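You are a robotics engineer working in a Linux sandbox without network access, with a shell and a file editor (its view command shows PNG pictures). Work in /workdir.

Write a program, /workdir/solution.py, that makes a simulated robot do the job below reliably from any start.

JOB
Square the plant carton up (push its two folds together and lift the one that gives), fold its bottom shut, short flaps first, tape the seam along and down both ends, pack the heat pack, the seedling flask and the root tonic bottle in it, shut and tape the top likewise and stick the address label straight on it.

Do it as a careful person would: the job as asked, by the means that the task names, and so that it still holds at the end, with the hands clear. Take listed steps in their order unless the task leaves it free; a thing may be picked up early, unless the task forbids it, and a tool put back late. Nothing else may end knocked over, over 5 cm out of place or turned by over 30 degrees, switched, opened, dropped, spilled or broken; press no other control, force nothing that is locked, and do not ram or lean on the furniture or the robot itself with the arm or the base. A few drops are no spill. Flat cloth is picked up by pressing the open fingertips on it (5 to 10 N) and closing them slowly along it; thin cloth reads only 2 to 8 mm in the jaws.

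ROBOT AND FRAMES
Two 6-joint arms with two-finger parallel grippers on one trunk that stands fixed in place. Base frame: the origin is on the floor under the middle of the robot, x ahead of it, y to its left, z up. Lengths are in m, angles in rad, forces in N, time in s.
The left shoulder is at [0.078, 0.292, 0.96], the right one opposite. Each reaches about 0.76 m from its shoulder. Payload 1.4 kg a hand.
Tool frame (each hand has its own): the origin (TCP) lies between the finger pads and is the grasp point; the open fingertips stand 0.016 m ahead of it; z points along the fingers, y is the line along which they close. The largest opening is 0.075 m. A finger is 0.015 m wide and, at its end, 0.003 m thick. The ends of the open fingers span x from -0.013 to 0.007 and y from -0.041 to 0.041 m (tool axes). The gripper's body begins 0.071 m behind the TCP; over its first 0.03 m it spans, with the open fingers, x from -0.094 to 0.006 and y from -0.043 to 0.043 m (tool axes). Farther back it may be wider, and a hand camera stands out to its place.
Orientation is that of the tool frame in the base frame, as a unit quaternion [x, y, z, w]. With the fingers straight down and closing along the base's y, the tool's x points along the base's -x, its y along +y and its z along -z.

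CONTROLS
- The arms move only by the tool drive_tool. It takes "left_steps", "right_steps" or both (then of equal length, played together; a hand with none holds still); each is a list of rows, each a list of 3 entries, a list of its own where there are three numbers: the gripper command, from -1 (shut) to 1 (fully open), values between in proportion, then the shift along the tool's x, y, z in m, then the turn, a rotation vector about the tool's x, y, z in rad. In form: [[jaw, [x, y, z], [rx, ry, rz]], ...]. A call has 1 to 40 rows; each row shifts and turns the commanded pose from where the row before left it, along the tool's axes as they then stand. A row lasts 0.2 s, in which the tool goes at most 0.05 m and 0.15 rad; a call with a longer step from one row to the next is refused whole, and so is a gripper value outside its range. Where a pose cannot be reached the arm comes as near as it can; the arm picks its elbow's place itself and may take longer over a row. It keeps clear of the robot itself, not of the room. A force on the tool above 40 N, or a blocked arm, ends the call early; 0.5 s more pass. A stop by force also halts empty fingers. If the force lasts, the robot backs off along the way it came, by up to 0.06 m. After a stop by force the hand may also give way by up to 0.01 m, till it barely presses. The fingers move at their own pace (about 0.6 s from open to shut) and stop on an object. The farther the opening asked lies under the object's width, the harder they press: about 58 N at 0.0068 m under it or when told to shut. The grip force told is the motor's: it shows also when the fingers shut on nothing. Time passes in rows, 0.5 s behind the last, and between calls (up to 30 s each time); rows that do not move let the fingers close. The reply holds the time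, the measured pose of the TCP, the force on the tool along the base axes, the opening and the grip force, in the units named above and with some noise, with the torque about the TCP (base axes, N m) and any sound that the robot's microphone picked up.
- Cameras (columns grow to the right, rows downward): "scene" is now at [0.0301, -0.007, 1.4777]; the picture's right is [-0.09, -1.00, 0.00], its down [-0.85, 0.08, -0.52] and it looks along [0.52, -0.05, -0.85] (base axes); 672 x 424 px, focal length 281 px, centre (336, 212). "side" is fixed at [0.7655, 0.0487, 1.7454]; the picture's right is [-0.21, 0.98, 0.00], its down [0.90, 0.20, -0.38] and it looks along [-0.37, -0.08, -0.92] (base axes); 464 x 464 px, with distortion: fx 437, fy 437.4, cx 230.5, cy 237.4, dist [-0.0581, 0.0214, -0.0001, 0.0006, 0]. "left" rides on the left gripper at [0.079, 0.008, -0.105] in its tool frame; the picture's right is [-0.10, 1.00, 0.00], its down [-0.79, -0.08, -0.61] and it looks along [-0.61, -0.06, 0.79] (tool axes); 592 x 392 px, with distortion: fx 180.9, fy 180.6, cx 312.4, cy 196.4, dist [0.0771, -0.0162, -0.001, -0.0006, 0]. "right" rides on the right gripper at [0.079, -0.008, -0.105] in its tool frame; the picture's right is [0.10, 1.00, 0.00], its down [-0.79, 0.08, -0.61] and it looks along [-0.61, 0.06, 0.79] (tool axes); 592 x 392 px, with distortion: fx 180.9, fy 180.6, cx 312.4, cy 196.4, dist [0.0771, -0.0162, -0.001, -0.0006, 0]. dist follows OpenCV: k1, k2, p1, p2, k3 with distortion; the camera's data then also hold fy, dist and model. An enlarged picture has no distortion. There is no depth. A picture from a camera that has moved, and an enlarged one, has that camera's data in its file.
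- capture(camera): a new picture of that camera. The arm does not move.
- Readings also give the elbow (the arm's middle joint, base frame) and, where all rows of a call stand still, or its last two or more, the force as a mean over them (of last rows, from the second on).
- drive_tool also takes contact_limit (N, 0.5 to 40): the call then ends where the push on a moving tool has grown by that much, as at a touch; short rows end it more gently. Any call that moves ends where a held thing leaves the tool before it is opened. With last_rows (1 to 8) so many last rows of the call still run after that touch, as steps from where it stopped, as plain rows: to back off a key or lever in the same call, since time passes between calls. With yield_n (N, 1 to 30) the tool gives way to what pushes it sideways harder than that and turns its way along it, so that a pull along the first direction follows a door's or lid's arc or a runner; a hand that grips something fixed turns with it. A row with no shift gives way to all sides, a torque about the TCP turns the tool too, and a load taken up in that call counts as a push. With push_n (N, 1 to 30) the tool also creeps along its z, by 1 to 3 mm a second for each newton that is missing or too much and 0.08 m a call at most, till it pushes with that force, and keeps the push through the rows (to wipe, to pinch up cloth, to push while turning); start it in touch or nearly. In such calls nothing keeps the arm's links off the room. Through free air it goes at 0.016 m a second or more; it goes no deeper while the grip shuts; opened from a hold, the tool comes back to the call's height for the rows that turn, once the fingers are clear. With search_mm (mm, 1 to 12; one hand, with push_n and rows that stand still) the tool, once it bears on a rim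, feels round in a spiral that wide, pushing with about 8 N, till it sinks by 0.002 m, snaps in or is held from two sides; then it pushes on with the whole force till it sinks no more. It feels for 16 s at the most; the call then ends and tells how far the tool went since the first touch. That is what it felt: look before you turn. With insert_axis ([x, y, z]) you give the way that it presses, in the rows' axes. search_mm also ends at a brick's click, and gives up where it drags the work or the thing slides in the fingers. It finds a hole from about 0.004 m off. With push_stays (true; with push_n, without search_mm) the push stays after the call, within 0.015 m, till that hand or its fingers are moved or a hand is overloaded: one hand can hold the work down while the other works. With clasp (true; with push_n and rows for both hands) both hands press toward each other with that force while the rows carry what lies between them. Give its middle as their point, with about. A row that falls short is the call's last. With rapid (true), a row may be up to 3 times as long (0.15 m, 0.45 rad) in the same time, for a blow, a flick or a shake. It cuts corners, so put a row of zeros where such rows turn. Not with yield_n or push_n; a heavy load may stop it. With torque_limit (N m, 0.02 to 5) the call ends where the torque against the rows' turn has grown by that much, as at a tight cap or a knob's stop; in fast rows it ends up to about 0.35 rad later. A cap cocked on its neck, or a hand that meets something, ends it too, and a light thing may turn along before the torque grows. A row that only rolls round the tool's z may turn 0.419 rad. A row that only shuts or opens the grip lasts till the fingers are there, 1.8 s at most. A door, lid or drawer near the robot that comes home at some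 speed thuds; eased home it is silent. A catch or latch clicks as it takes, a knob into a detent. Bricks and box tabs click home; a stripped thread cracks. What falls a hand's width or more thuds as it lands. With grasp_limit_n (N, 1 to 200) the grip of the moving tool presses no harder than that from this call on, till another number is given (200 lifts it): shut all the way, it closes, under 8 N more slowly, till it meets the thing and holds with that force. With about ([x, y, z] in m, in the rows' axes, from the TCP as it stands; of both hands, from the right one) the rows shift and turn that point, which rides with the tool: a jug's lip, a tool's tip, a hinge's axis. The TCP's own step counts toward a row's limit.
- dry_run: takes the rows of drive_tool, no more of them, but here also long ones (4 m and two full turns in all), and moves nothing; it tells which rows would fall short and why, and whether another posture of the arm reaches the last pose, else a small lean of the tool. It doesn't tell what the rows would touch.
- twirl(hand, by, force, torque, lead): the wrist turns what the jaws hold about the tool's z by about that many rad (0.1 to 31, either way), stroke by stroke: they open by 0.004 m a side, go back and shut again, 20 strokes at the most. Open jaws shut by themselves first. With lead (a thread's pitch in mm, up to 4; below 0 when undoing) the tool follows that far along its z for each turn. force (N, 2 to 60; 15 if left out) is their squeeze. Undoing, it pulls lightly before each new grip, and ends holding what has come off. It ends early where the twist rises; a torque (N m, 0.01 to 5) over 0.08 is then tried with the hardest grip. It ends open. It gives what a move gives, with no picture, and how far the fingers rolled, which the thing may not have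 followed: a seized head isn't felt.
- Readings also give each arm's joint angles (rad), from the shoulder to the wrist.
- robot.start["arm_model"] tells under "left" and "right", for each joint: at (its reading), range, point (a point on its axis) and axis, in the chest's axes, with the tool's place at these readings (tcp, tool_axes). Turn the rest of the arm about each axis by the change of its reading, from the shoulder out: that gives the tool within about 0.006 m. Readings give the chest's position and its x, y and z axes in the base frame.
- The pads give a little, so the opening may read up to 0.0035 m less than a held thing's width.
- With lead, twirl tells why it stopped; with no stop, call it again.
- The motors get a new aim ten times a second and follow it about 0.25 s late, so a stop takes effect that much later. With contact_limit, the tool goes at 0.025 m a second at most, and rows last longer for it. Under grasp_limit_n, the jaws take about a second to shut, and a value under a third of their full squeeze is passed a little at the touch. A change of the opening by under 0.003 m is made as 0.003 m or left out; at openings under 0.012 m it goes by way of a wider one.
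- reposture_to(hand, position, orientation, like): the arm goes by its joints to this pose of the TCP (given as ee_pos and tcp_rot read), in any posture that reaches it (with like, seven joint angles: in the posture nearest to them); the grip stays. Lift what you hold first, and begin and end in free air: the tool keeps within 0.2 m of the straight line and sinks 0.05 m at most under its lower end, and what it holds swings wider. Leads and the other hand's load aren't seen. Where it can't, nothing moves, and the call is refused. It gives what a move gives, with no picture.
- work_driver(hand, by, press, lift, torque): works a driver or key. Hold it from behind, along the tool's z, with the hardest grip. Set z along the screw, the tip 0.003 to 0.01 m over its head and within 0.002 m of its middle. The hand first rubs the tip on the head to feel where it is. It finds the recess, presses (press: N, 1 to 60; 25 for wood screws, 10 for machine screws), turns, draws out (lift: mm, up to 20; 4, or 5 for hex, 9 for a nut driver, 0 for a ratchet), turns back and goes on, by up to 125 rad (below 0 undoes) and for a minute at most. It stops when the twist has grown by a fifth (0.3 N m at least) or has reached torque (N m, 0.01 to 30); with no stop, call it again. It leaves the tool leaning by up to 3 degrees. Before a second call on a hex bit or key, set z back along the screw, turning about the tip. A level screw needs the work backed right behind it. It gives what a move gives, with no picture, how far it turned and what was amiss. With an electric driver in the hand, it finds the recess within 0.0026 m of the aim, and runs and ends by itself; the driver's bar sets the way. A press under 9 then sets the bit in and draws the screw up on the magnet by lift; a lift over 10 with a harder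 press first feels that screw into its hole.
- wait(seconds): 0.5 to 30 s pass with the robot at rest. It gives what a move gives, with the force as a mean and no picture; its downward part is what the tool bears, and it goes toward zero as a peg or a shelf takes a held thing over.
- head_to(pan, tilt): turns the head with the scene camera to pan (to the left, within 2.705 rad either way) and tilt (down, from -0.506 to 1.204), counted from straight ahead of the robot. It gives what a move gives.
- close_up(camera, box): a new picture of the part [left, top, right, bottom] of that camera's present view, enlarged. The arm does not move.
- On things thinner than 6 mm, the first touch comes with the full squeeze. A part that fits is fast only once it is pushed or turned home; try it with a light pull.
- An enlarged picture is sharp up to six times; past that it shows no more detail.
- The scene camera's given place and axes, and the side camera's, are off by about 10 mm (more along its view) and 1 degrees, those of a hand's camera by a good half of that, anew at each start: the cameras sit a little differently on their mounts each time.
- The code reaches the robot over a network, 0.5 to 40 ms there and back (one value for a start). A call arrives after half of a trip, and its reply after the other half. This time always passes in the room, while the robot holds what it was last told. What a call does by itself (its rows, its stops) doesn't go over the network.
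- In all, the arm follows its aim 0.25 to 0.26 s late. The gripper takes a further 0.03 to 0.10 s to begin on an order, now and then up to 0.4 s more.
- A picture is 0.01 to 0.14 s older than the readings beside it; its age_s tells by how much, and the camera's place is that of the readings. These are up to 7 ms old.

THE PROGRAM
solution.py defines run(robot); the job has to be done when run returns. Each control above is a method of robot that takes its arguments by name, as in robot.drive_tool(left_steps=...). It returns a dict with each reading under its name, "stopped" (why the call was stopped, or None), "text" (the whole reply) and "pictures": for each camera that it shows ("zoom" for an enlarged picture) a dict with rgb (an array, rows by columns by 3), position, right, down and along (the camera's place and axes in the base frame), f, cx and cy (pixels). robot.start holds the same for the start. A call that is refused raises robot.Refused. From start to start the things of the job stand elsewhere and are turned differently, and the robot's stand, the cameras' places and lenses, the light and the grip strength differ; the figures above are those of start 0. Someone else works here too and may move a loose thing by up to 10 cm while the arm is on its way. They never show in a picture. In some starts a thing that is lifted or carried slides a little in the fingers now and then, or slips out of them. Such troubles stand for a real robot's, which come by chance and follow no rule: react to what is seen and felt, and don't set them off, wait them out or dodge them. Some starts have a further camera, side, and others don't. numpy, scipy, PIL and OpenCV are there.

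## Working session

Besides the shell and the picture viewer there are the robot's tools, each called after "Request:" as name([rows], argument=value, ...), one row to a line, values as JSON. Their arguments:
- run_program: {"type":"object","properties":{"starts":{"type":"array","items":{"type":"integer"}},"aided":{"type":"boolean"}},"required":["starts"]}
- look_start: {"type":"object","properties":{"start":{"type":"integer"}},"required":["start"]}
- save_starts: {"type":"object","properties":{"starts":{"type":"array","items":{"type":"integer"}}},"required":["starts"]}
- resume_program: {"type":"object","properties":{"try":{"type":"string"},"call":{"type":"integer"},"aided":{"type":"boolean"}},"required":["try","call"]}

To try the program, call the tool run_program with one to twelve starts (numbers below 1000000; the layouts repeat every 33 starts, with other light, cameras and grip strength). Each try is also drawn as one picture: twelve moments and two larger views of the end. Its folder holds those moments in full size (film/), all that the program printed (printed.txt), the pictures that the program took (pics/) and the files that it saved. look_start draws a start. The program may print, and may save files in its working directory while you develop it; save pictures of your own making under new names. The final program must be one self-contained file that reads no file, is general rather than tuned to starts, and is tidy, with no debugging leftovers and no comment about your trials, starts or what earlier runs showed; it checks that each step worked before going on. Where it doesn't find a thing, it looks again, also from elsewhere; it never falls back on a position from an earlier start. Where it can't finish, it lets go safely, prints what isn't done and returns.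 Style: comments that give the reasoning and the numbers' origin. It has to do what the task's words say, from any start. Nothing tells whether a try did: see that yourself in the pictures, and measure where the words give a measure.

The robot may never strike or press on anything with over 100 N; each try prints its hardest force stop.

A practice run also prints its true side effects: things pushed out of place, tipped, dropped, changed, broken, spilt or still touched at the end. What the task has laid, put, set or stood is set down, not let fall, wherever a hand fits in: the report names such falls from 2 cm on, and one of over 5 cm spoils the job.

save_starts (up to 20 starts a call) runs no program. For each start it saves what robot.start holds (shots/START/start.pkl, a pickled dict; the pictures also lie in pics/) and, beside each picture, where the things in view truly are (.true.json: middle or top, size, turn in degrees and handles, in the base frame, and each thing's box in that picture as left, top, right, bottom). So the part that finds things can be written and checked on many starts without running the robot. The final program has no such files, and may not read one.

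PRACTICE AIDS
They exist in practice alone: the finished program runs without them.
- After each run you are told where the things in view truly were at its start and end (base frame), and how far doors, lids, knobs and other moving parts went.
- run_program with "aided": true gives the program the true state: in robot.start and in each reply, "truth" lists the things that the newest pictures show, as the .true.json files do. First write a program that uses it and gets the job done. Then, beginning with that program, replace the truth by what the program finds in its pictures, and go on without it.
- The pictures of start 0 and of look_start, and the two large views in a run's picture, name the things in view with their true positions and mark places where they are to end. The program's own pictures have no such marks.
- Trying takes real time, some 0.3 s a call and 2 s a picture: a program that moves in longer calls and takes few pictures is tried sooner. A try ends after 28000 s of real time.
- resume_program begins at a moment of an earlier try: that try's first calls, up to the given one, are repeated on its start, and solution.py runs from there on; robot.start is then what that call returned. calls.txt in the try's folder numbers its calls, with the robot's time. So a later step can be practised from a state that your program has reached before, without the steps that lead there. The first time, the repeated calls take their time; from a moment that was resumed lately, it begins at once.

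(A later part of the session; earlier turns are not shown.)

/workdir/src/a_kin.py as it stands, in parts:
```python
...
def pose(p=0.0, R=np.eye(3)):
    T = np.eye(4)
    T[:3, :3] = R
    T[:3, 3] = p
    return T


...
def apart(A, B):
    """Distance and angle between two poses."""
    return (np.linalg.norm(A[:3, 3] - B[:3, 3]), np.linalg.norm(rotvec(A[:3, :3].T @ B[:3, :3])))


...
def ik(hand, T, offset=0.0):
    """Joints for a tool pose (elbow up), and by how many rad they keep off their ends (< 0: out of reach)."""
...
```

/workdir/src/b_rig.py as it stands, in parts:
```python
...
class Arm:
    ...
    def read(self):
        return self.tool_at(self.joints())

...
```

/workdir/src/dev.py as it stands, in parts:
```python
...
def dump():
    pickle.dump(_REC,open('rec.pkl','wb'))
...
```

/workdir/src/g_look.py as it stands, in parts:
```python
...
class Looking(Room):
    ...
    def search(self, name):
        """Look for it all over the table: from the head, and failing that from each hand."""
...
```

```bash
cd /workdir && cat > /tmp/c.py <<'E'
import pickle,glob,re,collections,numpy as np
exec(open('/workdir/src/a_kin.py').read())
def P(x,h): return pose(x[h+'_ee_pos'],Rotation.from_quat(x[h+'_tcp_rot']).as_matrix())
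out=[]
for f in sorted(glob.glob('/workdir/runs/*/rec.pkl')):
    if int(f.split('/')[3][:3])<74: continue
    try: R=pickle.load(open(f,'rb'))
    except Exception: continue
    prev=None
    for r in R:
        x=r['r']
        if r['name']=='drive_tool' and prev is not None and 'told' in r:
            for h in('left','right'):
                st=r['args'].get(h+'_steps')
                if not st: continue
                s=x.get('stopped') or ''
                b='blocked' in s and h in s
                if s and not b or 'out of reach' in x['text']: continue
                k=int(re.search(r'row (\d+)',s)[1]) if b else len(st)
                T0=r['told'][h];T=T0.copy()
                for row in st[:k]: T=T@pose(row[1],Rotation.from_rotvec(row[2]).as_matrix())
                M0,M1=P(prev,h),P(x,h);M=M0 if b else M1
                if apart(T,M)[0]<0.04: continue
                out.append(dict(run=f.split('/')[3],n=r['n'],h=h,b=b,k=k,N=len(st),lag=apart(T,M),e=ik(h,T)[0]-ik(h,M)[0],d=(T-M)[:3,3],c=(T-T0)[:3,3],mv=(M1-M0)[:3,3],F=np.array((prev if b else x)[h+'_contact_force']),out='outside' in s,dt=x['time']-prev['time'],jaw=st[-1][0],op=prev[h+'_opening']))
        if 'left_ee_pos' in x: prev=x
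pickle.dump(out,open('/tmp/lag.pkl','wb'))
np.set_printoptions(precision=3,suppress=True,linewidth=170)
B=[o for o in out if o['b']]
print(collections.Counter((o['k']==o['N']) for o in B))
for o in B:
    if np.linalg.norm(o['c'])<0.03: print(o['run'][:3],o['h'][0],o['k'],o['N'],'%.3f %.2f'%o['lag'],o['e'],'c',o['c'],o['F'].round(),int(o['out']),'%.1f'%(o['dt']-0.2*o['k']))
for h in('left','right'):
    E=np.array([np.abs(o['e']) for o in out if not o['b'] and o['h']==h]);print(h,len(E),np.percentile(E,99,axis=0),E.max(0))
E
python3 /tmp/c.py | cut -c1-150 | awk 'NR==1||NR%2==0||/ l /||/^left|^right/'
```

```text
Counter({True: 78})
091 l 1 1 0.057 0.18 [ 0.009 -0.036 -0.034 -0.107 -0.016 -0.009] c [-0.001  0.     0.006] [ 0. -2. -7.] 0 1.1
096 r 3 3 0.109 0.31 [ 0.016  0.101  0.073  0.136 -0.     0.005] c [-0.005  0.003  0.003] [ 2. -0. 14.] 1 1.1
096 r 6 6 0.111 0.32 [ 0.02   0.102  0.066  0.151 -0.015  0.008] c [0. 0. 0.] [ 4. -0. 14.] 0 1.0
096 r 3 3 0.110 0.32 [ 0.023  0.102  0.068  0.143 -0.004  0.004] c [-0.005  0.003  0.003] [ 3. -1. 15.] 1 1.2
096 r 6 6 0.113 0.33 [ 0.018  0.111  0.059  0.161 -0.012  0.005] c [0. 0. 0.] [ 3. -2. 14.] 0 1.0
096 r 6 6 0.113 0.33 [ 0.02   0.114  0.052  0.161 -0.008  0.002] c [0. 0. 0.] [ 2. -2. 15.] 0 1.1
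096 r 3 3 0.111 0.31 [0.015 0.108 0.07  0.132 0.003 0.007] c [-0.005  0.002  0.003] [ 1. -0. 17.] 1 1.0
096 r 6 6 0.113 0.33 [ 0.021  0.113  0.057  0.156 -0.005  0.002] c [0. 0. 0.] [ 4. -1. 15.] 0 1.1
096 r 6 6 0.111 0.30 [ 0.016  0.104  0.057  0.136 -0.01   0.001] c [-0.006  0.003  0.002] [ 1. -1. 15.] 1 1.1
096 r 3 3 0.111 0.31 [ 0.019  0.106  0.045  0.156  0.002 -0.001] c [-0.005  0.003  0.002] [ 1. -0. 14.] 1 1.0
096 r 6 6 0.112 0.31 [ 0.022  0.099  0.058  0.148 -0.001 -0.001] c [0. 0. 0.] [-8. -8. 15.] 1 1.1
096 r 3 3 0.118 0.31 [0.019 0.109 0.056 0.14  0.005 0.005] c [-0.005  0.003  0.002] [ 4.  1. 15.] 1 1.1
096 r 3 3 0.119 0.30 [0.015 0.099 0.068 0.135 0.016 0.   ] c [-0.005  0.003  0.001] [-4. -5. 14.] 1 1.0
096 r 6 6 0.121 0.32 [ 0.014  0.098  0.061  0.165  0.011 -0.007] c [0. 0. 0.] [-7. -8. 13.] 1 1.0
096 r 3 3 0.120 0.31 [ 0.016  0.1    0.068  0.137  0.016 -0.001] c [-0.005  0.003  0.001] [ 7.  4. 13.] 1 1.0
096 r 3 3 0.113 0.31 [ 0.024  0.09   0.072  0.143 -0.     0.003] c [-0.005  0.003  0.002] [-0. -4. 14.] 1 1.0
096 r 3 3 0.111 0.30 [ 0.017  0.101  0.054  0.146 -0.004  0.004] c [-0.005  0.003  0.002] [-1. -3. 13.] 1 1.0
096 r 3 3 0.111 0.30 [ 0.017  0.106  0.043  0.152 -0.004  0.006] c [-0.005  0.003  0.002] [-7. -6. 14.] 1 1.2
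096 r 6 6 0.110 0.32 [ 0.025  0.099  0.068  0.151 -0.003  0.016] c [0. 0. 0.] [ 5. -1. 14.] 1 1.1
096 r 6 6 0.111 0.32 [0.021 0.102 0.066 0.147 0.001 0.011] c [0. 0. 0.] [ 0. -3. 14.] 0 1.1
096 r 3 3 0.109 0.32 [0.016 0.105 0.061 0.147 0.007 0.005] c [-0.005  0.003  0.003] [ 2. -1. 16.] 1 1.0
096 r 3 3 0.110 0.31 [0.018 0.104 0.063 0.145 0.007 0.004] c [-0.005  0.003  0.003] [ 4.  0. 16.] 1 1.0
096 r 3 3 0.109 0.32 [0.022 0.114 0.058 0.141 0.011 0.008] c [-0.005  0.003  0.003] [ 2. -2. 17.] 1 1.1
096 r 3 3 0.108 0.31 [0.018 0.118 0.052 0.132 0.012 0.009] c [-0.005  0.002  0.003] [-1. -4. 16.] 1 1.0
096 r 3 3 0.108 0.31 [0.017 0.114 0.06  0.128 0.008 0.011] c [-0.005  0.002  0.003] [ 1. -1. 16.] 1 1.0
096 r 6 6 0.111 0.32 [0.02  0.101 0.063 0.153 0.003 0.011] c [0. 0. 0.] [ 4. -1. 14.] 1 1.0
096 r 3 3 0.108 0.31 [0.016 0.107 0.056 0.14  0.01  0.007] c [-0.005  0.003  0.003] [ 1. -0. 14.] 1 1.1
096 r 3 3 0.109 0.30 [0.018 0.095 0.079 0.126 0.007 0.006] c [-0.005  0.002  0.003] [-1. -4. 15.] 1 1.0
096 r 3 3 0.108 0.31 [0.019 0.105 0.058 0.148 0.005 0.007] c [-0.005  0.003  0.003] [ 3. -1. 15.] 1 1.0
101 l 1 1 0.063 0.19 [-0.006 -0.047 -0.056 -0.062  0.007  0.087] c [0.001 0.001 0.009] [ 0. -5. -4.] 0 1.1
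101 r 2 2 0.114 0.32 [-0.004  0.101  0.072  0.145  0.015 -0.001] c [-0.004 -0.003 -0.01 ] [ 2.  0. 12.] 1 1.1
101 r 2 2 0.112 0.30 [ 0.     0.106  0.079  0.12   0.001 -0.006] c [-0.01  -0.008 -0.019] [-2. -1. 12.] 1 1.1
left 1421 [1.815 1.268 1.658 2.643 0.85  2.913] [3.853 1.655 2.384 4.073 1.625 4.879]
right 1187 [1.877 1.302 1.602 2.463 1.246 2.898] [3.762 1.805 2.537 4.224 1.959 4.297]
```

```bash
cd /workdir && cat > /tmp/d.py <<'E'
import pickle,numpy as np
out=[o for o in pickle.load(open('/tmp/lag.pkl','rb')) if o['lag'][0]<0.14 and np.linalg.norm(o['c'])<0.03]
np.set_printoptions(precision=3,suppress=True,linewidth=170)
for h in('left','right'):
    L=[o for o in out if o['h']==h and not o['b']]
    print(h,len(L),np.histogram([o['lag'][0] for o in L],np.arange(0.04,0.135,0.005))[0])
L=[o for o in out if o['h']=='left' and not o['b'] and o['d'][2]>0.048]
print(len(L))
for o in sorted(L,key=lambda o:-o['d'][2])[:14]: print(o['run'][:3],o['n'],o['N'],'%.3f %.2f'%o['lag'],o['d'],'c',o['c'],'mv',o['mv'],o['F'].round(),'%.1f'%(o['dt']-0.2*o['k']))
L=[o for o in out if o['h']=='right' and not o['b'] and o['lag'][0]>0.106]
print(len(L))
for o in sorted(L,key=lambda o:-o['lag'][0])[:40:4]: print(o['run'][:3],o['n'],o['N'],'%.3f %.2f'%o['lag'],o['d'],'c',o['c'],'mv',o['mv'],o['F'].round(),'%.1f'%(o['dt']-0.2*o['k']))
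E
python3 /tmp/d.py
```

```text
left 721 [176 205 123  75  54  53  12  12   8   1   1   1   0   0   0   0   0   0]
right 536 [24 57 41 51 45  8  1 38  4 27 30 29 47 60 40 19  5  5]
343
084 298 4 0.095 0.26 [0.026 0.018 0.09 ] c [0.    0.    0.027] mv [-0.001  0.001  0.015] [ -3.  -4. -10.] 0.6
077 641 5 0.090 0.23 [0.029 0.009 0.085] c [ 0.001 -0.001  0.029] mv [0.    0.001 0.022] [-7. -1. -8.] 0.6
084 299 4 0.086 0.24 [0.024 0.021 0.08 ] c [-0.001  0.001  0.017] mv [ 0.001 -0.001  0.017] [-6. -4. -8.] 0.5
084 574 4 0.085 0.24 [0.024 0.014 0.08 ] c [-0.001  0.002  0.025] mv [ 0.002 -0.     0.022] [-4. -3. -8.] 0.6
084 291 1 0.079 0.24 [0.    0.001 0.079] c [0.    0.005 0.021] mv [ 0.001 -0.002  0.009] [-0. -1. -8.] 0.5
078 641 4 0.084 0.24 [0.029 0.01  0.078] c [ 0.    -0.001  0.023] mv [0.    0.001 0.017] [-4. -3. -9.] 0.5
077 642 5 0.082 0.22 [0.026 0.013 0.077] c [-0.001  0.002  0.02 ] mv [-0.001  0.001  0.02 ] [ -3.  -2. -10.] 0.5
084 300 3 0.081 0.24 [0.023 0.021 0.075] c [-0.001  0.001  0.014] mv [-0.     0.002  0.015] [-3. -6. -7.] 0.6
077 643 4 0.080 0.22 [0.026 0.012 0.075] c [-0.001  0.001  0.017] mv [-0.     0.001  0.016] [-5. -4. -9.] 0.5
078 642 4 0.080 0.23 [0.026 0.013 0.075] c [-0.002  0.002  0.018] mv [-0.001  0.002  0.017] [-4. -2. -9.] 0.6
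101 425 3 0.080 0.26 [0.026 0.016 0.074] c [-0.     0.     0.013] mv [ 0.001 -0.001  0.012] [-4. -1. -9.] 0.5
084 575 4 0.079 0.22 [0.023 0.017 0.074] c [-0.002  0.004  0.018] mv [-0.001  0.003  0.017] [-3. -4. -8.] 0.5
101 493 1 0.084 0.14 [-0.011  0.04   0.073] c [-0.005  0.008  0.02 ] mv [-0.014  0.003  0.008] [ 0.  2. -9.] 0.5
101 494 1 0.082 0.14 [-0.004  0.038  0.073] c [ 0.014 -0.001  0.007] mv [0.007 0.002 0.007] [-1. -0. -9.] 0.6
131
101 729 2 0.136 0.42 [-0.046 -0.045 -0.12 ] c [-0.005 -0.004 -0.01 ] mv [ 0.002  0.003 -0.003] [-1. -1.  4.] 0.6
101 531 2 0.133 0.42 [-0.046 -0.045 -0.116] c [-0.005 -0.004 -0.01 ] mv [ 0.002  0.002 -0.006] [-7. -5.  3.] 0.6
101 728 2 0.125 0.40 [-0.04  -0.039 -0.113] c [-0.009 -0.007 -0.018] mv [ 0.003  0.002 -0.006] [-5. -4.  3.] 0.8
096 287 3 0.123 0.34 [-0.067 -0.047 -0.092] c [-0.005  0.003  0.001] mv [0.003 0.005 0.   ] [-5. -6. 12.] 0.5
096 286 6 0.119 0.31 [-0.059 -0.045 -0.093] c [-0.006  0.003  0.001] mv [0.    0.001 0.   ] [ 4.  2. 14.] 0.5
103 290 15 0.118 0.35 [-0.09  -0.047 -0.061] c [0. 0. 0.] mv [0. 0. 0.] [-6. -3. 34.] 0.6
103 286 2 0.118 0.35 [-0.09  -0.047 -0.061] c [0. 0. 0.] mv [0. 0. 0.] [-6. -4. 35.] 0.6
103 284 1 0.118 0.35 [-0.089 -0.047 -0.061] c [0. 0. 0.] mv [0. 0. 0.] [-6. -3. 34.] 0.5
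103 304 1 0.116 0.36 [-0.087 -0.048 -0.061] c [0. 0. 0.] mv [0. 0. 0.] [-7. -5. 35.] 0.5
096 580 6 0.113 0.33 [-0.075 -0.038 -0.075] c [0. 0. 0.] mv [ 0.004 -0.005  0.   ] [ 4. -1. 15.] 0.6
```

```bash
cd /workdir && ./dg 101 '*' 520
```

```text
start66: 
   S1 [100] MISHAP the flask has been moved+
   S7 [438] MISHAP the tape did not take on the near end | [485] MISHAP the jaws missed the flap+++++ | Failed: the jaws missed the flap

start67: 
   S2 [243] MISHAP the carton has been moved
   S3 [268] MISHAP the carton has slipped from between the hands+++++ | Failed: the left arm cannot reach where it has to go

start68:  |  !! call 83 drive_tool row 3 (left hand): the held thing left the tool | [83] MISHAP row 3 (left hand): the held thing left the tool; the comma
   S7  !! call 411 drive_tool row 2 (right hand): the arm was blocked (hand  | [413] MISHAP row 2 (right hand): the arm was blocked (hand on somethin |  !! call 479 drive_tool row 1 (left hand): the arm was blocked; the co | [482] MISHAP row 1 (left hand): the arm was blocked; the commanded pos | [534] MISHAP the long flaps do not shut++++ | Failed: the long flaps do not shut

start69: 
   S7  !! call 369 drive_tool row 2 (right hand): the arm was blocked (hand  | [371] MISHAP row 2 (right hand): the arm was blocked (hand on somethin
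   S9 [528] MISHAP the jaws missed the flap
   S10 [560] MISHAP the heat pack has been moved
   S13 [692] MISHAP the carton has been moved+ | [713] MISHAP the jaws missed the flap
   S16  !! call 818 drive_tool row 2 (right hand): the arm was blocked (hand  | [820] MISHAP row 2 (right hand): the arm was blocked (hand on somethin | [913] MISHAP the tape did not take on the top | Failed: the right arm cannot reach where it has to go

start71: 
   S9 [491] MISHAP the jaws missed the flap+ | Failed: the carton is not to be seen

start72: 
   S2 [241] MISHAP the fingertips did not get into the carton+ |  !! call 323 drive_tool row 3 (right hand): the arm was blocked (hand  | [323] MISHAP row 3 (right hand): the arm was blocked (hand on somethin |  !! call 345 drive_tool row 3 (right hand): the arm was blocked (hand  | [345] MISHAP row 3 (right hand): the arm was blocked (hand on somethin |  !! call 367 drive_tool row 3 (right hand): the arm was blocked (hand  | [367] MISHAP row 3 (right hand): the arm was blocked (hand on somethin | [410] MISHAP the 

start73: 
   S7  !! call 360 drive_tool row 2 (right hand): the arm was blocked (hand  | [362] MISHAP row 2 (right hand): the arm was blocked (hand on somethin
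   S13 [619] MISHAP the carton has been moved
   S16  !! call 724 drive_tool row 2 (right hand): the arm was blocked (hand  | [726] MISHAP row 2 (right hand): the arm was blocked (hand on somethin | [816] MISHAP the tape did not take on the top | Failed: the carton is not to be seen

start74:  |  !! call 81 drive_tool row 4 (left hand): the held thing left the tool | [81] MISHAP row 4 (left hand): the held thing left the tool; the comma | [111] MISHAP the gun has been moved | Failed: the gun is not to be seen

start76: 
   S2 [223] MISHAP the fingertips did not get into the carton+
   S8 Failed: the carton is not to be seen

start77: 
   S9 [485] MISHAP the jaws missed the flap+ | [527] MISHAP the flap has slipped from the jaws | Failed: the carton is not to be seen
```

```bash
cd /workdir && ./tl 101 68 519 533 Kb Fb Lb Rb -n | cut -c1-220
```

```text
519  l3 0.150 0.682 0.890 F[1,-3,-8] o22  | 
520  r25 0.474 0.024 1.115 F[-5,-6,-4] o75 Fb53 Kb53 Lb90 | 
522  r1 0.478 0.029 1.095 F[6,3,5] o75 C 0.404 0.088 0.871 y-150 t90 Fb53 Kb53 Lb90 Rb94 | 
523  r2 0.489 0.035 1.066 F[-9,-8,-7] o75 C 0.404 0.088 0.871 y-150 t90 Fb53 Kb53 Lb90 Rb94 | 
524  r1 0.489 0.036 1.065 F[-5,-4,-3] o75 C 0.404 0.088 0.871 y-150 t90 Fb53 Kb53 Lb90 Rb94 | 
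525  r1 0.490 0.035 1.066 F[0,0,0] o75 C 0.404 0.088 0.871 y-150 t90 Fb53 Kb53 Lb90 Rb94 | 
526  r1 0.490 0.036 1.065 F[-2,-2,-2] o75 C 0.404 0.088 0.871 y-150 t90 Fb53 Kb53 Lb90 Rb94 | 
527  r3 0.490 0.038 1.051 F[2,3,2] o75 C 0.404 0.088 0.871 y-150 t90 Fb53 Kb53 Lb90 Rb94 | 
528  r3 0.484 0.034 1.000 F[-1,0,2] o75 C 0.404 0.088 0.871 y-150 t90 Fb53 Kb53 Lb90 Rb94 | 
529  r3 0.479 0.031 0.965 F[1,2,4] o75 C 0.404 0.088 0.871 y-150 t90 Fb54 Kb55 Lb90 Rb94 | 
530  r2 0.481 0.034 0.959 F[3,2,7] o63 C 0.404 0.088 0.871 y-150 t90 Fb62 Kb65 Lb90 Rb94 | 
531  r2 0.483 0.036 0.953 F[-7,-5,3] o52 C 0.404 0.088 0.871 y-150 t90 Fb70 Kb72 Lb90 Rb94 | 
532 wait C 0.404 0.088 0.871 y-150 t90 Fb70 Kb73 Lb90 Rb94 | shut [0.0503 0.006 0.0188]
533  r2 0.491 0.043 0.971 F[8,7,2] o49 C 0.405 0.089 0.871 y-150 t90 Fb54 Kb60 Lb90 Rb94 | 
```

```bash
cd /workdir && ./tl 101 73 356 360 Kb Fb -n | cut -c1-150; echo; ./tl 101 73 412 420 Kb Fb -n | cut -c1-150; echo; ./tl 101 73 778 817 Kt Ft -n | cut -c1-200 | sed 's/ t90//; s/steer//'
```

```text
356  r3 0.486 0.036 0.981 F[5,4,3] o75 C 0.401 0.090 0.871 y-150 t90 Fb42 Kb40 | 
357  r3 0.483 0.033 0.963 F[-1,-2,5] o75 C 0.401 0.090 0.871 y-150 t90 Fb55 Kb52 | 
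358  r3 0.486 0.036 0.946 F[-4,-4,8] o75 C 0.401 0.091 0.871 y-150 t90 Fb71 Kb69 | 
359  r2 0.488 0.035 0.935 F[4,2,12] o57 C 0.401 0.091 0.871 y-150 t90 Fb85 Kb84 | 
360  r2 0.505 0.048 0.952 F[1,0,2] o51 C 0.401 0.091 0.871 y-150 t90 Fb68 Kb68 STOP stopped in row 2 (right hand): the arm was blocked (hand on  | 

412  r16 0.485 0.027 0.931 F[-6,-1,10] o75 C 0.395 0.087 0.871 y-150 t90 Fb90 Kb90 | 
413  r1 0.485 0.026 0.930 F[-3,1,15] o75 C 0.395 0.087 0.871 y-150 t90 Fb90 Kb90 | held [0.0504 0.0013 0.0001]
414  l40 0.354 0.131 1.160 F[5,0,-4] o22 C 0.396 0.087 0.871 y-150 t90 Fb90 Kb90 | 
415  l15 0.254 -0.087 1.056 F[-1,5,-5] o22 C 0.396 0.087 0.871 y-150 t90 Fb90 Kb90 | 
416 capture C 0.396 0.087 0.871 y-150 t90 Fb90 Kb90 | grip [0.0023 0. 0.0009] roller [-0.0023 -0. -0.0074] share 0.45
417  l1 0.255 -0.087 1.055 F[-1,2,-9] o22 C 0.396 0.087 0.871 y-150 t90 Fb90 Kb90 | 
418  l1 0.248 -0.091 1.064 F[2,0,-9] o22 C 0.396 0.087 0.871 y-150 t90 Fb90 Kb90 | 
419  l5 0.273 -0.078 1.064 F[1,-5,-5] o22 C 0.396 0.087 0.871 y-150 t90 Fb90 Kb90 | steer [-0.1255 -0.055 0.1396 0. 0. ] [-0.1243 0. -0.0554] None
420  l1 0.275 -0.077 1.064 F[0,-4,-3] o22 C 0.396 0.087 0.871 y-150 t90 Fb90 Kb90 | steer [-0.1255 -0.055 0.1396 2. 0. ] [-0.121 0.0006 -0.0552] None

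778  r16 0.492 0.045 0.858 F[-6,-1,12] o75 C 0.483 -0.032 0.797 y-149 Ft90 Kt90 | 
779  r1 0.492 0.044 0.857 F[0,1,16] o75 C 0.483 -0.032 0.797 y-149 Ft90 Kt90 | held [ 0.0509 -0.0001 -0.0001]
780  l40 0.360 0.119 1.084 F[5,-2,0] o22 C 0.483 -0.032 0.797 y-149 Ft90 Kt90 | 
781  l16 0.258 -0.082 0.979 F[-5,6,-1] o22 C 0.483 -0.032 0.797 y-149 Ft90 Kt90 | 
782 capture C 0.483 -0.032 0.797 y-149 Ft90 Kt90 | grip [-0.0001 0. 0.0026] roller [ 0.0001 -0. -0.0059] share 0.44
783  l1 0.257 -0.081 0.980 F[1,0,-8] o22 C 0.483 -0.032 0.797 y-149 Ft90 Kt90 | 
784  l1 0.258 -0.080 0.993 F[0,-2,-8] o22 C 0.483 -0.032 0.797 y-149 Ft90 Kt90 | 
785  l5 0.278 -0.066 0.989 F[0,-2,-3] o22 C 0.483 -0.032 0.797 y-149 Ft90 Kt90 |  [-0.1255 -0.055 0.1396 0. 0. ] [-0.1299 0.0035 -0.0604] None
786  l1 0.282 -0.066 0.985 F[-5,4,-2] o22 C 0.483 -0.032 0.797 y-149 Ft90 Kt90 |  [-0.1255 -0.055 0.1396 2. 0. ] [-0.123 0.0044 -0.0631] None
787  l1 0.286 -0.067 0.983 F[-7,0,-4] o22 C 0.483 -0.032 0.797 y-149 Ft90 Kt90 rip |  [-0.123 -0.055 0.1396 4. 0. ] [-0.1214 0.0013 -0.0649] rip
788  l1 0.286 -0.067 0.984 F[-7,1,-4] o22 C 0.483 -0.032 0.797 y-149 Ft90 Kt90 |  [-0.123 -0.055 0.1396 5.7 0.55 ] [-0.1203 0.001 -0.0643] None
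789  l4 0.291 -0.067 1.005 F[-3,-4,-12] o22 C 0.483 -0.032 0.797 y-149 Ft90 Kt90 snap,rip |  [-0.123 -0.04 0.1396 5.7 1.1 ] [-0.1197 -0.0055 -0.0437] snap,rip
790  l4 0.289 -0.064 1.023 F[-4,-3,-9] o22 C 0.483 -0.032 0.797 y-149 Ft90 Kt90 rip |  [-0.123 -0.022 0.1396 5.7 1.1 ] [-0.1193 -0.0017 -0.0262] rip
791  l3 0.291 -0.062 1.035 F[-4,-2,-8] o22 C 0.483 -0.032 0.797 y-149 Ft90 Kt90 rip |  [-0.123 -0.008 0.1396 5.7 1.1 ] [-0.1193 -0.0003 -0.0146] rip
792  l1 0.289 -0.062 1.038 F[-2,-2,-5] o22 C 0.483 -0.032 0.797 y-149 Ft90 Kt90 |  [-0.123 -0.008 0.1396 2. 1.1 ] [-0.1218 -0.0011 -0.0121] None
793  l1 0.290 -0.061 1.041 F[0,-4,-8] o22 C 0.483 -0.032 0.797 y-149 Ft90 Kt90 |  [-0.1218 -0.004 0.1396 2. 1.1 ] [-0.1213 -0.0002 -0.0095] None
794  l1 0.290 -0.060 1.044 F[-2,-3,-8] o22 C 0.483 -0.032 0.797 y-149 Ft90 Kt90 |  [-0.1218 0. 0.1396 2. 1.1 ] [-0.1213 -0.0008 -0.0063] None
795  l1 0.290 -0.060 1.048 F[-1,-2,-8] o22 C 0.483 -0.032 0.797 y-149 Ft90 Kt90 |  [-0.1218 0.004 0.1396 2. 1.1 ] [-0.1211 -0.0008 -0.0022] None
796  l1 0.292 -0.059 1.054 F[3,-4,-8] o22 C 0.483 -0.032 0.797 y-149 Ft90 Kt90 |  [-0.1218 0.008 0.1396 2. 1.1 ] [-0.1172 -0.0015 0.0044] None
797  l1 0.293 -0.057 1.057 F[0,-2,-11] o22 C 0.483 -0.032 0.797 y-149 Ft90 Kt90 |  [-0.1218 0.012 0.1396 2. 1.1 ] [-0.1152 0.0008 0.0071] None
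798  l1 0.295 -0.056 1.060 F[-1,-1,-9] o22 C 0.483 -0.032 0.797 y-149 Ft90 Kt90 |  [-0.1218 0.016 0.1396 2. 1.1 ] [-0.1128 0.0006 0.0108] None
799  l5 0.298 -0.058 1.052 F[-5,1,-2] o22 C 0.483 -0.032 0.797 y-149 Ft90 Kt90 |  [-0.1018 0.012 0.1396 0.55 -1. ] [-0.1207 -0.0035 -0.0007] None
800  l1 0.298 -0.053 1.039 F[2,-7,-4] o22 C 0.483 -0.032 0.797 y-149 Ft90 Kt90 |  [-0.0978 0.012 0.1396 0.55 -1. ] [-0.1221 0.0093 -0.0134] None
801  l2 0.300 -0.055 1.035 F[-5,2,-7] o22 C 0.483 -0.032 0.797 y-149 Ft90 Kt90 |  [-0.0938 0.012 0.1396 0.55 -1. ] [-0.1218 0.0072 -0.0182] None
802  l2 0.305 -0.057 1.034 F[-6,1,-5] o22 C 0.483 -0.032 0.797 y-149 Ft90 Kt90 |  [-0.0898 0.012 0.1396 0.55 -1. ] [-0.1215 0.0031 -0.0193] None
803  l1 0.308 -0.059 1.033 F[-7,5,-4] o22 C 0.483 -0.032 0.797 y-149 Ft90 Kt90 |  [-0.0858 0.012 0.1396 0.55 -1. ] [-0.1216 0.0013 -0.0207] None
804  l1 0.308 -0.058 1.017 F[-3,1,-6] o22 C 0.483 -0.032 0.797 y-149 Ft90 Kt90 |  [-0.0858 0.012 0.1396 0.55 -4. ] [-0.1227 0.0116 -0.0361] None
805  l1 0.306 -0.054 0.981 F[-1,2,-2] o22 C 0.483 -0.032 0.797 y-149 Ft90 Kt90 snap |  [-0.0858 0.012 0.1396 0.55 -8. ] [-0.1256 0.0412 -0.0687] snap
806  l4 0.311 -0.048 0.977 F[-6,2,-3] o22 C 0.483 -0.032 0.797 y-149 Ft90 Kt90 |  [-0.0688 0.012 0.1396 0.55 -8. ] [-0.1248 0.044 -0.0731] None | rips near end 4
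807 capture C 0.483 -0.032 0.797 y-149 Ft90 Kt90 | grip [0.0004 0. 0.0031] roller [-0.0004 -0. -0.0053] share 0.45
808  r2 0.492 0.048 0.860 F[5,3,4] o75 C 0.483 -0.032 0.797 y-149 Ft90 Kt90 | 
809  r5 0.490 0.045 0.905 F[-1,0,-5] o75 C 0.485 -0.031 0.797 y-149 Ft56 Kt53 | 
810  r24 0.253 -0.528 1.001 F[3,-4,2] o75 C 0.486 -0.031 0.797 y-150 Ft53 Kt53 | 
811  l9 0.375 -0.007 0.973 F[-4,1,-2] o22 C 0.510 -0.020 0.797 y-153 Ft53 Kt52 |  [-0.0424 0.012 -0.0698 0.55 -8. ] [-0.0936 0.0491 -0.0771] None
812  l10 0.441 0.027 0.977 F[-6,1,-3] o22 C 0.565 0.001 0.797 y-153 Ft53 Kt50 |  [-0.011 0.012 -0.2793 0.55 -8. ] [-0.058 0.031 -0.0676] None
813  l10 0.506 0.059 0.973 F[-7,1,-3] o22 C 0.605 0.042 0.797 y-153 Ft53 Kt50 |  [ 0.0204 0.012 -0.4887 0.55 -8. ] [-0.0186 0.0151 -0.0603] None
814  l9 0.566 0.090 0.961 F[-11,0,0] o22 C 0.657 0.087 0.797 y-143 Ft56 Kt50 |  [ 0.0518 0.012 -0.6981 0.55 -8. ] [ 0.0217 0.0013 -0.0558] None
815  l9 0.624 0.123 0.937 F[-8,-1,-2] o22 C 0.707 0.147 0.797 y-129 Ft54 Kt48 |  [ 0.0832 0.012 -0.9076 0.55 -8. ] [ 0.0675 -0.0073 -0.0634] None | rips top 0
816  l12 0.638 0.133 0.999 F[0,0,-8] o22 C 0.709 0.154 0.797 y-129 Ft53 Kt50 | MISHAP the tape did not take on the top
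```

```bash
cd /workdir && ./lg 101 69 'steer|rips|grip' 200 | awk -F'[][]' '$2>=880 && $2<=913' | sed 's/  */ /g; s/steer//' | cut -c1-100 | tail -22; echo; ./lg 101 66 'steer|rips|grip|shut|held' 200 | sed 's/  */ /g; s/steer//' | cut -c1-100 | awk 'NR<8||NR%2==0' | head -24; ./tl 101 66 395 410 Kb Fb -n | cut -c1-130
```

```text
[890]  [-0.119 0. 0.1396 2. 1.1 ] [-0.1182 -0.0009 -0.0062] None
[891]  [-0.119 0.004 0.1396 2. 1.1 ] [-0.1182 -0.0006 -0.002 ] None
[892]  [-0.119 0.008 0.1396 2. 1.1 ] [-0.115 -0.0014 0.0043] None
[893]  [-0.119 0.012 0.1396 2. 1.1 ] [-0.1138 0.0014 0.0062] None
[894]  [-0.119 0.016 0.1396 2. 1.1 ] [-0.1129 0.0016 0.0101] None
[895]  [-0.119 0.02 0.1396 2. 1.1 ] [-0.1106 0.0008 0.0133] None
[896]  [-0.099 0.012 0.1396 0.55 -1. ] [-0.1193 0.0039 -0.009 ] None
[897]  [-0.095 0.012 0.1396 0.55 -1. ] [-0.1194 0.0052 -0.0152] None
[898]  [-0.091 0.012 0.1396 0.55 -1. ] [-0.1189 0.0029 -0.0173] None
[899]  [-0.087 0.012 0.1396 0.55 -1. ] [-0.1189 0.0023 -0.0187] None
[900]  [-0.083 0.012 0.1396 0.55 -1. ] [-0.1188 0.0016 -0.0211] None
[901]  [-0.083 0.012 0.1396 0.55 -4. ] [-0.1202 0.0138 -0.0374] None
[902]  [-0.083 0.012 0.1396 0.55 -8. ] [-0.1236 0.0411 -0.0698] snap
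[903]  [-0.066 0.012 0.1396 0.55 -8. ] [-0.1221 0.0433 -0.0725] None
[903] rips near end 4
[904] grip [-0.0013 0. 0.0015] roller [ 0.0013 -0. -0.0001] share 0.46
[908]  [-0.0396 0.012 -0.0698 0.55 -8. ] [-0.0922 0.0509 -0.0765] None
[909]  [-0.0082 0.012 -0.2793 0.55 -8. ] [-0.0607 0.037 -0.0712] None
[910]  [ 0.0232 0.012 -0.4887 0.55 -8. ] [-0.0235 0.0189 -0.0641] None
[911]  [ 0.0546 0.012 -0.6981 0.55 -8. ] [ 0.0231 0.0032 -0.0584] None
[912]  [ 0.086 0.012 -0.9076 0.55 -8. ] [ 0.0614 -0.0065 -0.0606] None
[912] rips top 0

===== 7 shut and tape the bottom cpu 36
[409] shut [ 0.0331 0.0153 -0.0133]
[411] held [ 0.0164 -0.0028 -0.0195]
[414] grip [-0.0033 -0. -0.0034] roller [0.0034 0. 0.0004] share 0.31
[419]  [-0.1255 -0.055 0.1396 0. 0. ] [-0.1283 -0.0006 -0.053 ] None
[420]  [-0.1255 -0.055 0.1396 2. 0. ] [-0.1231 0.0039 -0.0545] None
[421]  [-0.1231 -0.055 0.1396 4. 0. ] [-0.1216 0.0037 -0.0571] None
[422]  [-0.1231 -0.055 0.1396 5.7 0.55 ] [-0.1199 0.0024 -0.0569] None
[424]  [-0.1231 -0.022 0.1396 5.7 1.1 ] [-0.1197 0.0017 -0.0297] None
[426]  [-0.1231 -0.008 0.1396 2. 1.1 ] [-0.1215 0.0006 -0.016 ] None
[428]  [-0.1215 0. 0.1396 2. 1.1 ] [-0.121 0.0005 -0.0079] None
[430]  [-0.1215 0.008 0.1396 2. 1.1 ] [-0.1176 0.0018 -0.0002] None
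[432]  [-0.1015 0.012 0.1396 0.55 -1. ] [-0.1013 -0.0049 0.0121] None
[434]  [-0.1015 0.012 0.1396 0.55 -8. ] [-0.1023 0.0002 0.0076] None
[435] rips near end 0
395  l2 0.188 0.635 0.807 F[0,0,-8] o22 C 0.412 0.099 0.871 y-148 t90  | 
396  l3 0.189 0.636 0.888 F[0,-1,-8] o22 C 0.412 0.099 0.871 y-148 t90  | 
397  r28 0.476 0.075 1.052 F[1,1,1] o75 C 0.412 0.099 0.871 y-148 t90 Fb40 Kb40 | 
399  r1 0.478 0.076 1.022 F[8,8,5] o75 C 0.413 0.098 0.871 y-148 t90 Fb40 Kb43 | 
400  r1 0.479 0.071 1.021 F[5,7,2] o75 C 0.414 0.096 0.872 y-148 t90 Fb40 Kb42 | 
401  r1 0.479 0.068 1.021 F[-4,-3,-2] o75 C 0.415 0.094 0.871 y-149 t90 Fb40 Kb42 | 
402  r1 0.478 0.068 1.023 F[-6,-5,-3] o75 C 0.415 0.094 0.871 y-149 t90 Fb40 Kb40 | 
403  r1 0.478 0.071 1.022 F[1,0,1] o75 C 0.415 0.094 0.871 y-149 t90 Fb40 Kb40 | 
404  r3 0.482 0.074 1.015 F[4,4,5] o75 C 0.424 0.094 0.872 y-151 t90 Fb40 Kb47 | 
405  r3 0.466 0.062 0.955 F[3,3,6] o75 C 0.444 0.071 0.871 y-157 t90 Fb40 Kb39 | 
406  r3 0.465 0.065 0.951 F[2,1,12] o75 C 0.442 0.075 0.871 y-157 t89 Fb45 Kb35 | 
407  r2 0.461 0.070 0.949 F[2,2,16] o74 C 0.441 0.079 0.871 y-157 t88 Fb48 Kb34 | 
408  r2 0.460 0.074 0.947 F[0,0,16] o74 C 0.439 0.083 0.871 y-157 t87 Fb50 Kb34 | 
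409 wait C 0.439 0.083 0.870 y-157 t87 Fb50 Kb33 | shut [ 0.0331 0.0153 -0.0133]
410  r16 0.463 0.042 0.935 F[-10,-2,13] o75 C 0.428 0.035 0.871 y-131 t92 Fb58 Kb31 | 
```

```bash
cd /workdir && ./lg 101 66 '' 600 170 | awk '/===== 5/{p=1} p{print} /\[409\]/{exit}' | grep -v "see \|pinch [0-9] " | sed 's/  */ /g' | head -40; ls runs/101_start66/s_*
```

```text
===== 5 crease the bottom's far flap cpu 32
[334] crease (array([0.4775, 0.0019]), 1.5707963267948966) 0.0199847324262801
[336] carton False [0.4775 0.0025 0.871 ] 90.71090654301827 [60917] fill 0.957 off 0.0010
[342] pinch 0.0031
[354] carton False [0.4825 0.01 0.871 ] 90.71090654301827 [64039] fill 0.944 off 0.0081
 T [0.416, 0.011, 0.871] -89.0 90 {}
 I heat pack [0.562, 0.392, 0.751] y8 t0; flask [0.339, 0.393, 0.779] y-79 t0; bottle [0.477, 0.392, 0.781] y166 t0; label [0.423, -0.307, 0.815] y-109 t0; gun [0.153, 
CKPT 6 359
===== 6 crease the bottom's near flap cpu 34
[359] crease (array([0.46, 0.01]), 1.0471975511965976) 0.02
[361] carton False [0.4825 0.0088 0.871 ] 90.71090654301827 [63373] fill 0.944 off 0.0013
[365] pinch 0.0031
[377] carton False [0.4394 0.0325 0.871 ] 90.71090654301827 [31819] fill 0.922 off 0.0081
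 T [0.412, 0.099, 0.871] -148.0 90 {}
 I heat pack [0.562, 0.392, 0.751] y8 t0; flask [0.339, 0.393, 0.779] y-79 t0; bottle [0.477, 0.392, 0.781] y166 t0; label [0.423, -0.307, 0.815] y-109 t0; gun [0.153, 
CKPT 7 382
===== 7 shut and tape the bottom cpu 36
[394] pick gun 0.0217 0.022
[398] carton False [0.4413 0.0312 0.871 ] 90.71090654301827 [32989] fill 0.969 off 0.0031
[409] shut [ 0.0331 0.0153 -0.0133]
runs/101_start66/s_096_step1.png
runs/101_start66/s_101_mishap.png
runs/101_start66/s_113_mishap.png
runs/101_start66/s_211_step2.png
runs/101_start66/s_254_pinned.png
runs/101_start66/s_291_step3.png
runs/101_start66/s_312_step4.png
runs/101_start66/s_334_step5.png
runs/101_start66/s_359_step6.png
runs/101_start66/s_382_step7.png
runs/101_start66/s_439_mishap.png
runs/101_start66/s_486_mishap.png
runs/101_start66/s_503_mishap.png
runs/101_start66/s_521_mishap.png
runs/101_start66/s_539_mishap.png
runs/101_start66/s_556_mishap.png
runs/101_start66/s_574_mishap.png
runs/101_start66/s_575_step7.png
```

```bash
cd /workdir && head -12 runs/101_start66/log.txt | cut -c1-220; ./tl 101 73 349 355 Kb Fb | cut -c1-130; ls runs/101_start66/pics | grep -E "^(39[0-9]|40[0-9])" ; cat src/e_cal.py | sed -n 60,173p
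```

```text
[44] calibration [0.3 0.4 0.3 0.3 0.5 0.4 0.3 0.5 0.5 0.2 0.3 0.4 0.8 0.2 0.3 0.7 0.3 0.2]
[44] scene [-0.0024 -0.0008 -0.0088  0.0055 -0.0024 -0.013 ] [ 0.4011 -0.0293  0.2101]
[51] see heat pack scene [0.6285 0.2377] 23.748826089619286 share 0.95 moved 0.0010
[55] see flask scene [0.3509 0.2393] 0.9803553389628077 share 1.00 moved 0.0002
[59] see bottle scene [0.4419 0.2217] 1.0471465775779831 share 0.82 moved 0.0001
[63] see gun scene [0.3903 0.3682] 1.8448252836254615 share 0.87 moved 0.0009
[67] see label scene [ 0.4094 -0.3053] -19.254051463669313 share 1.00 moved 0.0002
   T  None None None {}
   I heat pack [0.641, 0.237, 0.751] y24 t0; flask [0.361, 0.239, 0.779] y-95 t0; bottle [0.454, 0.222, 0.781] y152 t0; label [0.423, -0.307, 0.815] y-109 t0; gun [0.399, 0.368, 0.769] y1 t0;
CKPT 0 67
===== 0 lay the tape gun ready cpu 13
[69] see gun left [0.3848 0.37  ] 1.2413045453555436 share 0.83 moved 0.0058
349  r25 0.484 0.034 1.020 F[0,-2,0] o75 C 0.400 0.090 0.871 y-150 t90 Fb40 Kb40
351  r1 0.484 0.034 0.986 F[9,8,3] o75 C 0.400 0.090 0.871 y-150 t90 Fb40 Kb40
352  r1 0.484 0.034 0.988 F[6,4,2] o75 C 0.400 0.090 0.871 y-150 t90 Fb40 Kb40
353  r1 0.482 0.034 0.988 F[5,3,0] o75 C 0.400 0.090 0.871 y-150 t90 Fb40 Kb40
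354  r1 0.482 0.033 0.987 F[-3,-2,-3] o75 C 0.400 0.090 0.871 y-150 t90 Fb40 Kb40
355  r1 0.484 0.034 0.990 F[0,0,-1] o75 C 0.400 0.090 0.871 y-150 t90 Fb40 Kb40
395_zoom.json
395_zoom.png
396_zoom.json
396_zoom.png
397_zoom.json
397_zoom.png
398_zoom.json
398_zoom.png
399_zoom.json
399_zoom.png
400_zoom.json
400_zoom.png
402_zoom.json
402_zoom.png
    rng, poses = np.random.default_rng(0), []
    for _ in range(20000):
        camera = C[:3, 3] + rng.uniform((-0.25, -0.25, 0.24), (0.05, 0.25, 0.40))
        sight = C[:3, 3] + rng.normal(0, 0.03, 3) * (1, 1, 0) - camera
        R = frame(sight, rot(UP, rng.uniform(-2, 2)) @ EY) @ rot(EY, rng.uniform(0.1, 0.3))
        T = pose(camera - R @ HAND_CAMERA, R)
        q, margin = ik(hand, T)
        if margin > 0.12 and T[2, 3] > 0.90 and T[0, 3] > 0.25 and SIDE[hand] * T[1, 3] > -0.15 and q[2] < 2.4:
            poses.append((T, q))
            if len(poses) == 200:
                break
    chosen = [poses[0]]
    while len(chosen) < count:
        chosen.append(max(poses, key=lambda a: min(np.linalg.norm((a[1] - b[1]) * (2, 1.5, 1.5, 1, 1.5, 0.6))
                                                   for b in chosen)))
    return [T for T, _ in sorted(chosen, key=lambda a: a[1][5])]


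def not_fingers(view):
    dark = cv2.morphologyEx((view.rgb.max(2) < 0.45 * np.percentile(view.rgb.max(2), 70)).astype(np.uint8),
                            cv2.MORPH_OPEN, np.ones((7, 7)))
    return 1 - cv2.dilate(dark, np.ones((9, 9)))


def sight_flat(view, C):
    """Turn the camera until the carton's patch, then its edges, fit. Returns the edge points found."""
    grid = plan_grid(-0.17, 0.17, -0.22, 0.22, 0.01, 0.012).reshape(-1, 3)
    inside = np.where(np.all(np.abs(grid[:, :2]) < FLAT_HALF, 1), 1.0, -1.0)
    grid, free, T0 = apply(C, grid), not_fingers(view), view.T
    patch = blur((2 * card_mask(view) - 1) * free, 2)

    def score(x):
        uv = view.project(grid, nudged(T0, x)).astype(np.float32)
        return cv2.remap(patch, uv[None, :, 0], uv[None, :, 1], cv2.INTER_LINEAR)[0] @ inside

    x = np.zeros(6)
    for step in (0.04, 0.02, 0.01, 0.005):
        for _ in range(8):
            x = max([x] + [x + s * step * e for e in np.diag((0, 0, 0.2, 1, 1, 1))[2:] for s in (-1, 1)], key=score)
    points, tangents, inward = flat_edges()
    P, image = apply(C, points), blur(warmth(view.rgb), 0.6)
    for reach in (8, 5, 3, 2):
        view.T = nudged(T0, x)
        ok, found, normal = find_edges(view, image, P, tangents @ C[:3, :3].T, inward @ C[:3, :3].T, reach, 6, free)
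        x = robust_fit(lambda x: np.sum((view.project(P, nudged(T0, x)) - found) * normal, 1)[ok],
                       x, [0.03] * 3 + [0.1] * 3, scale=reach / 6)
    return points[ok], found[ok], normal[ok]


def solve_offsets(sightings, guess, x):
    """x: the carton's place (3), then for each hand its joint offsets (6), camera mount error (6) and shift (3)."""
    def residuals(x):
        C, out = flat_pose(*(guess + x[:3])), []
        for hand, q, mount, view, points, found, normal in sightings:
            own = x[3:18] if hand == "left" else x[18:]
            T = nudged(shifted(fk(hand, q + own[:6]), own[12:]) @ mount, own[6:12])
            out.append(np.sum((view.project(apply(C, points), T) - found) * normal, 1))
        return out

    # Spreads as the robot's description gives them; a picture's points err together, hence the factor 1/5.
    sigma = np.r_[0.012, 0.012, 0.012, ([0.012] * 3 + [0.04] * 3 + [0.005] * 3 + [0.008] * 3 + [0.01] * 3) * 2] / 5
    for scale in (8, 3, 1, 0.6):
        x = robust_fit(lambda x: np.concatenate(residuals(x)), x, sigma * scale / 0.6, 2, scale)
    return x, [np.median(np.abs(r)) for r in residuals(x)]


def see_flat(eyes):
    guess = find_flat(eyes.look())
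    if guess is None:
        return None, None
    view = eyes.close(corners(flat_pose(*guess), FLAT_HALF), margin=0.06)
    return fit_flat(view, guess), view


def calibrate(rig, eyes):
    """Returns whether the offsets could be found."""
    guess, scene = see_flat(eyes)
    if guess is None:
        return False
    sightings, x = [], np.zeros(33)
    for hand in HANDS:
        for T in calibration_poses(hand, flat_pose(*guess), 9):
            rig.arm(hand).swing(T)
            view = eyes.look(hand)
            seen = sight_flat(view, flat_pose(*guess))
            if len(seen[0]) > 50:
                sightings.append((hand, rig.arm(hand).joints(), eyes.mount[hand], view, *seen))
        rig.arm(hand).swing(PARK[hand])
    after, _ = see_flat(eyes)
    if after is None or np.abs(after - guess).max() > 0.003 or not sightings:
        return False                        # the carton was moved meanwhile
    x, errors = solve_offsets(sightings, guess, x)
    sightings = [s for s, e in zip(sightings, errors) if e < 1.5]
    if min(sum(s[0] == h for s in sightings) for h in HANDS) < 6:
        return False
    x, errors = solve_offsets(sightings, guess, x)
    note("calibration", np.round(errors, 1))
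    for hand, own in zip(HANDS, (x[3:18], x[18:])):
        rig.arm(hand).set_offset(own[:6], own[12:])
        eyes.fix[hand] = nudged(eyes.mount[hand], own[6:12]) @ inv(eyes.mount[hand])

    # The scene camera: the edges it saw of the carton must fall where the hands found them.
    points, tangents, inward = flat_edges()
    seen, C, T0 = flat_pose(*guess), flat_pose(*(guess + x[:3])), scene.T
    ok, found, normal = find_edges(scene, blur(warmth(scene.rgb), 0.8), apply(seen, points),
                                   tangents @ seen[:3, :3].T, inward @ seen[:3, :3].T, 5, 8)
    y = np.zeros(6)
    for scale in (20, 5, 1):
        y = robust_fit(lambda y: np.sum((scene.project(apply(C, points), nudged(T0, y)) - found) * normal, 1)[ok],
                       y, vec(0.006, 0.006, 0.01, 0.012, 0.012, 0.012) * scale / 4, 2, scale)
    note("scene", y, guess + x[:3])
    eyes.fix["scene"] = nudged(T0, y) @ inv(T0) @ eyes.fix["scene"]
    return True
```

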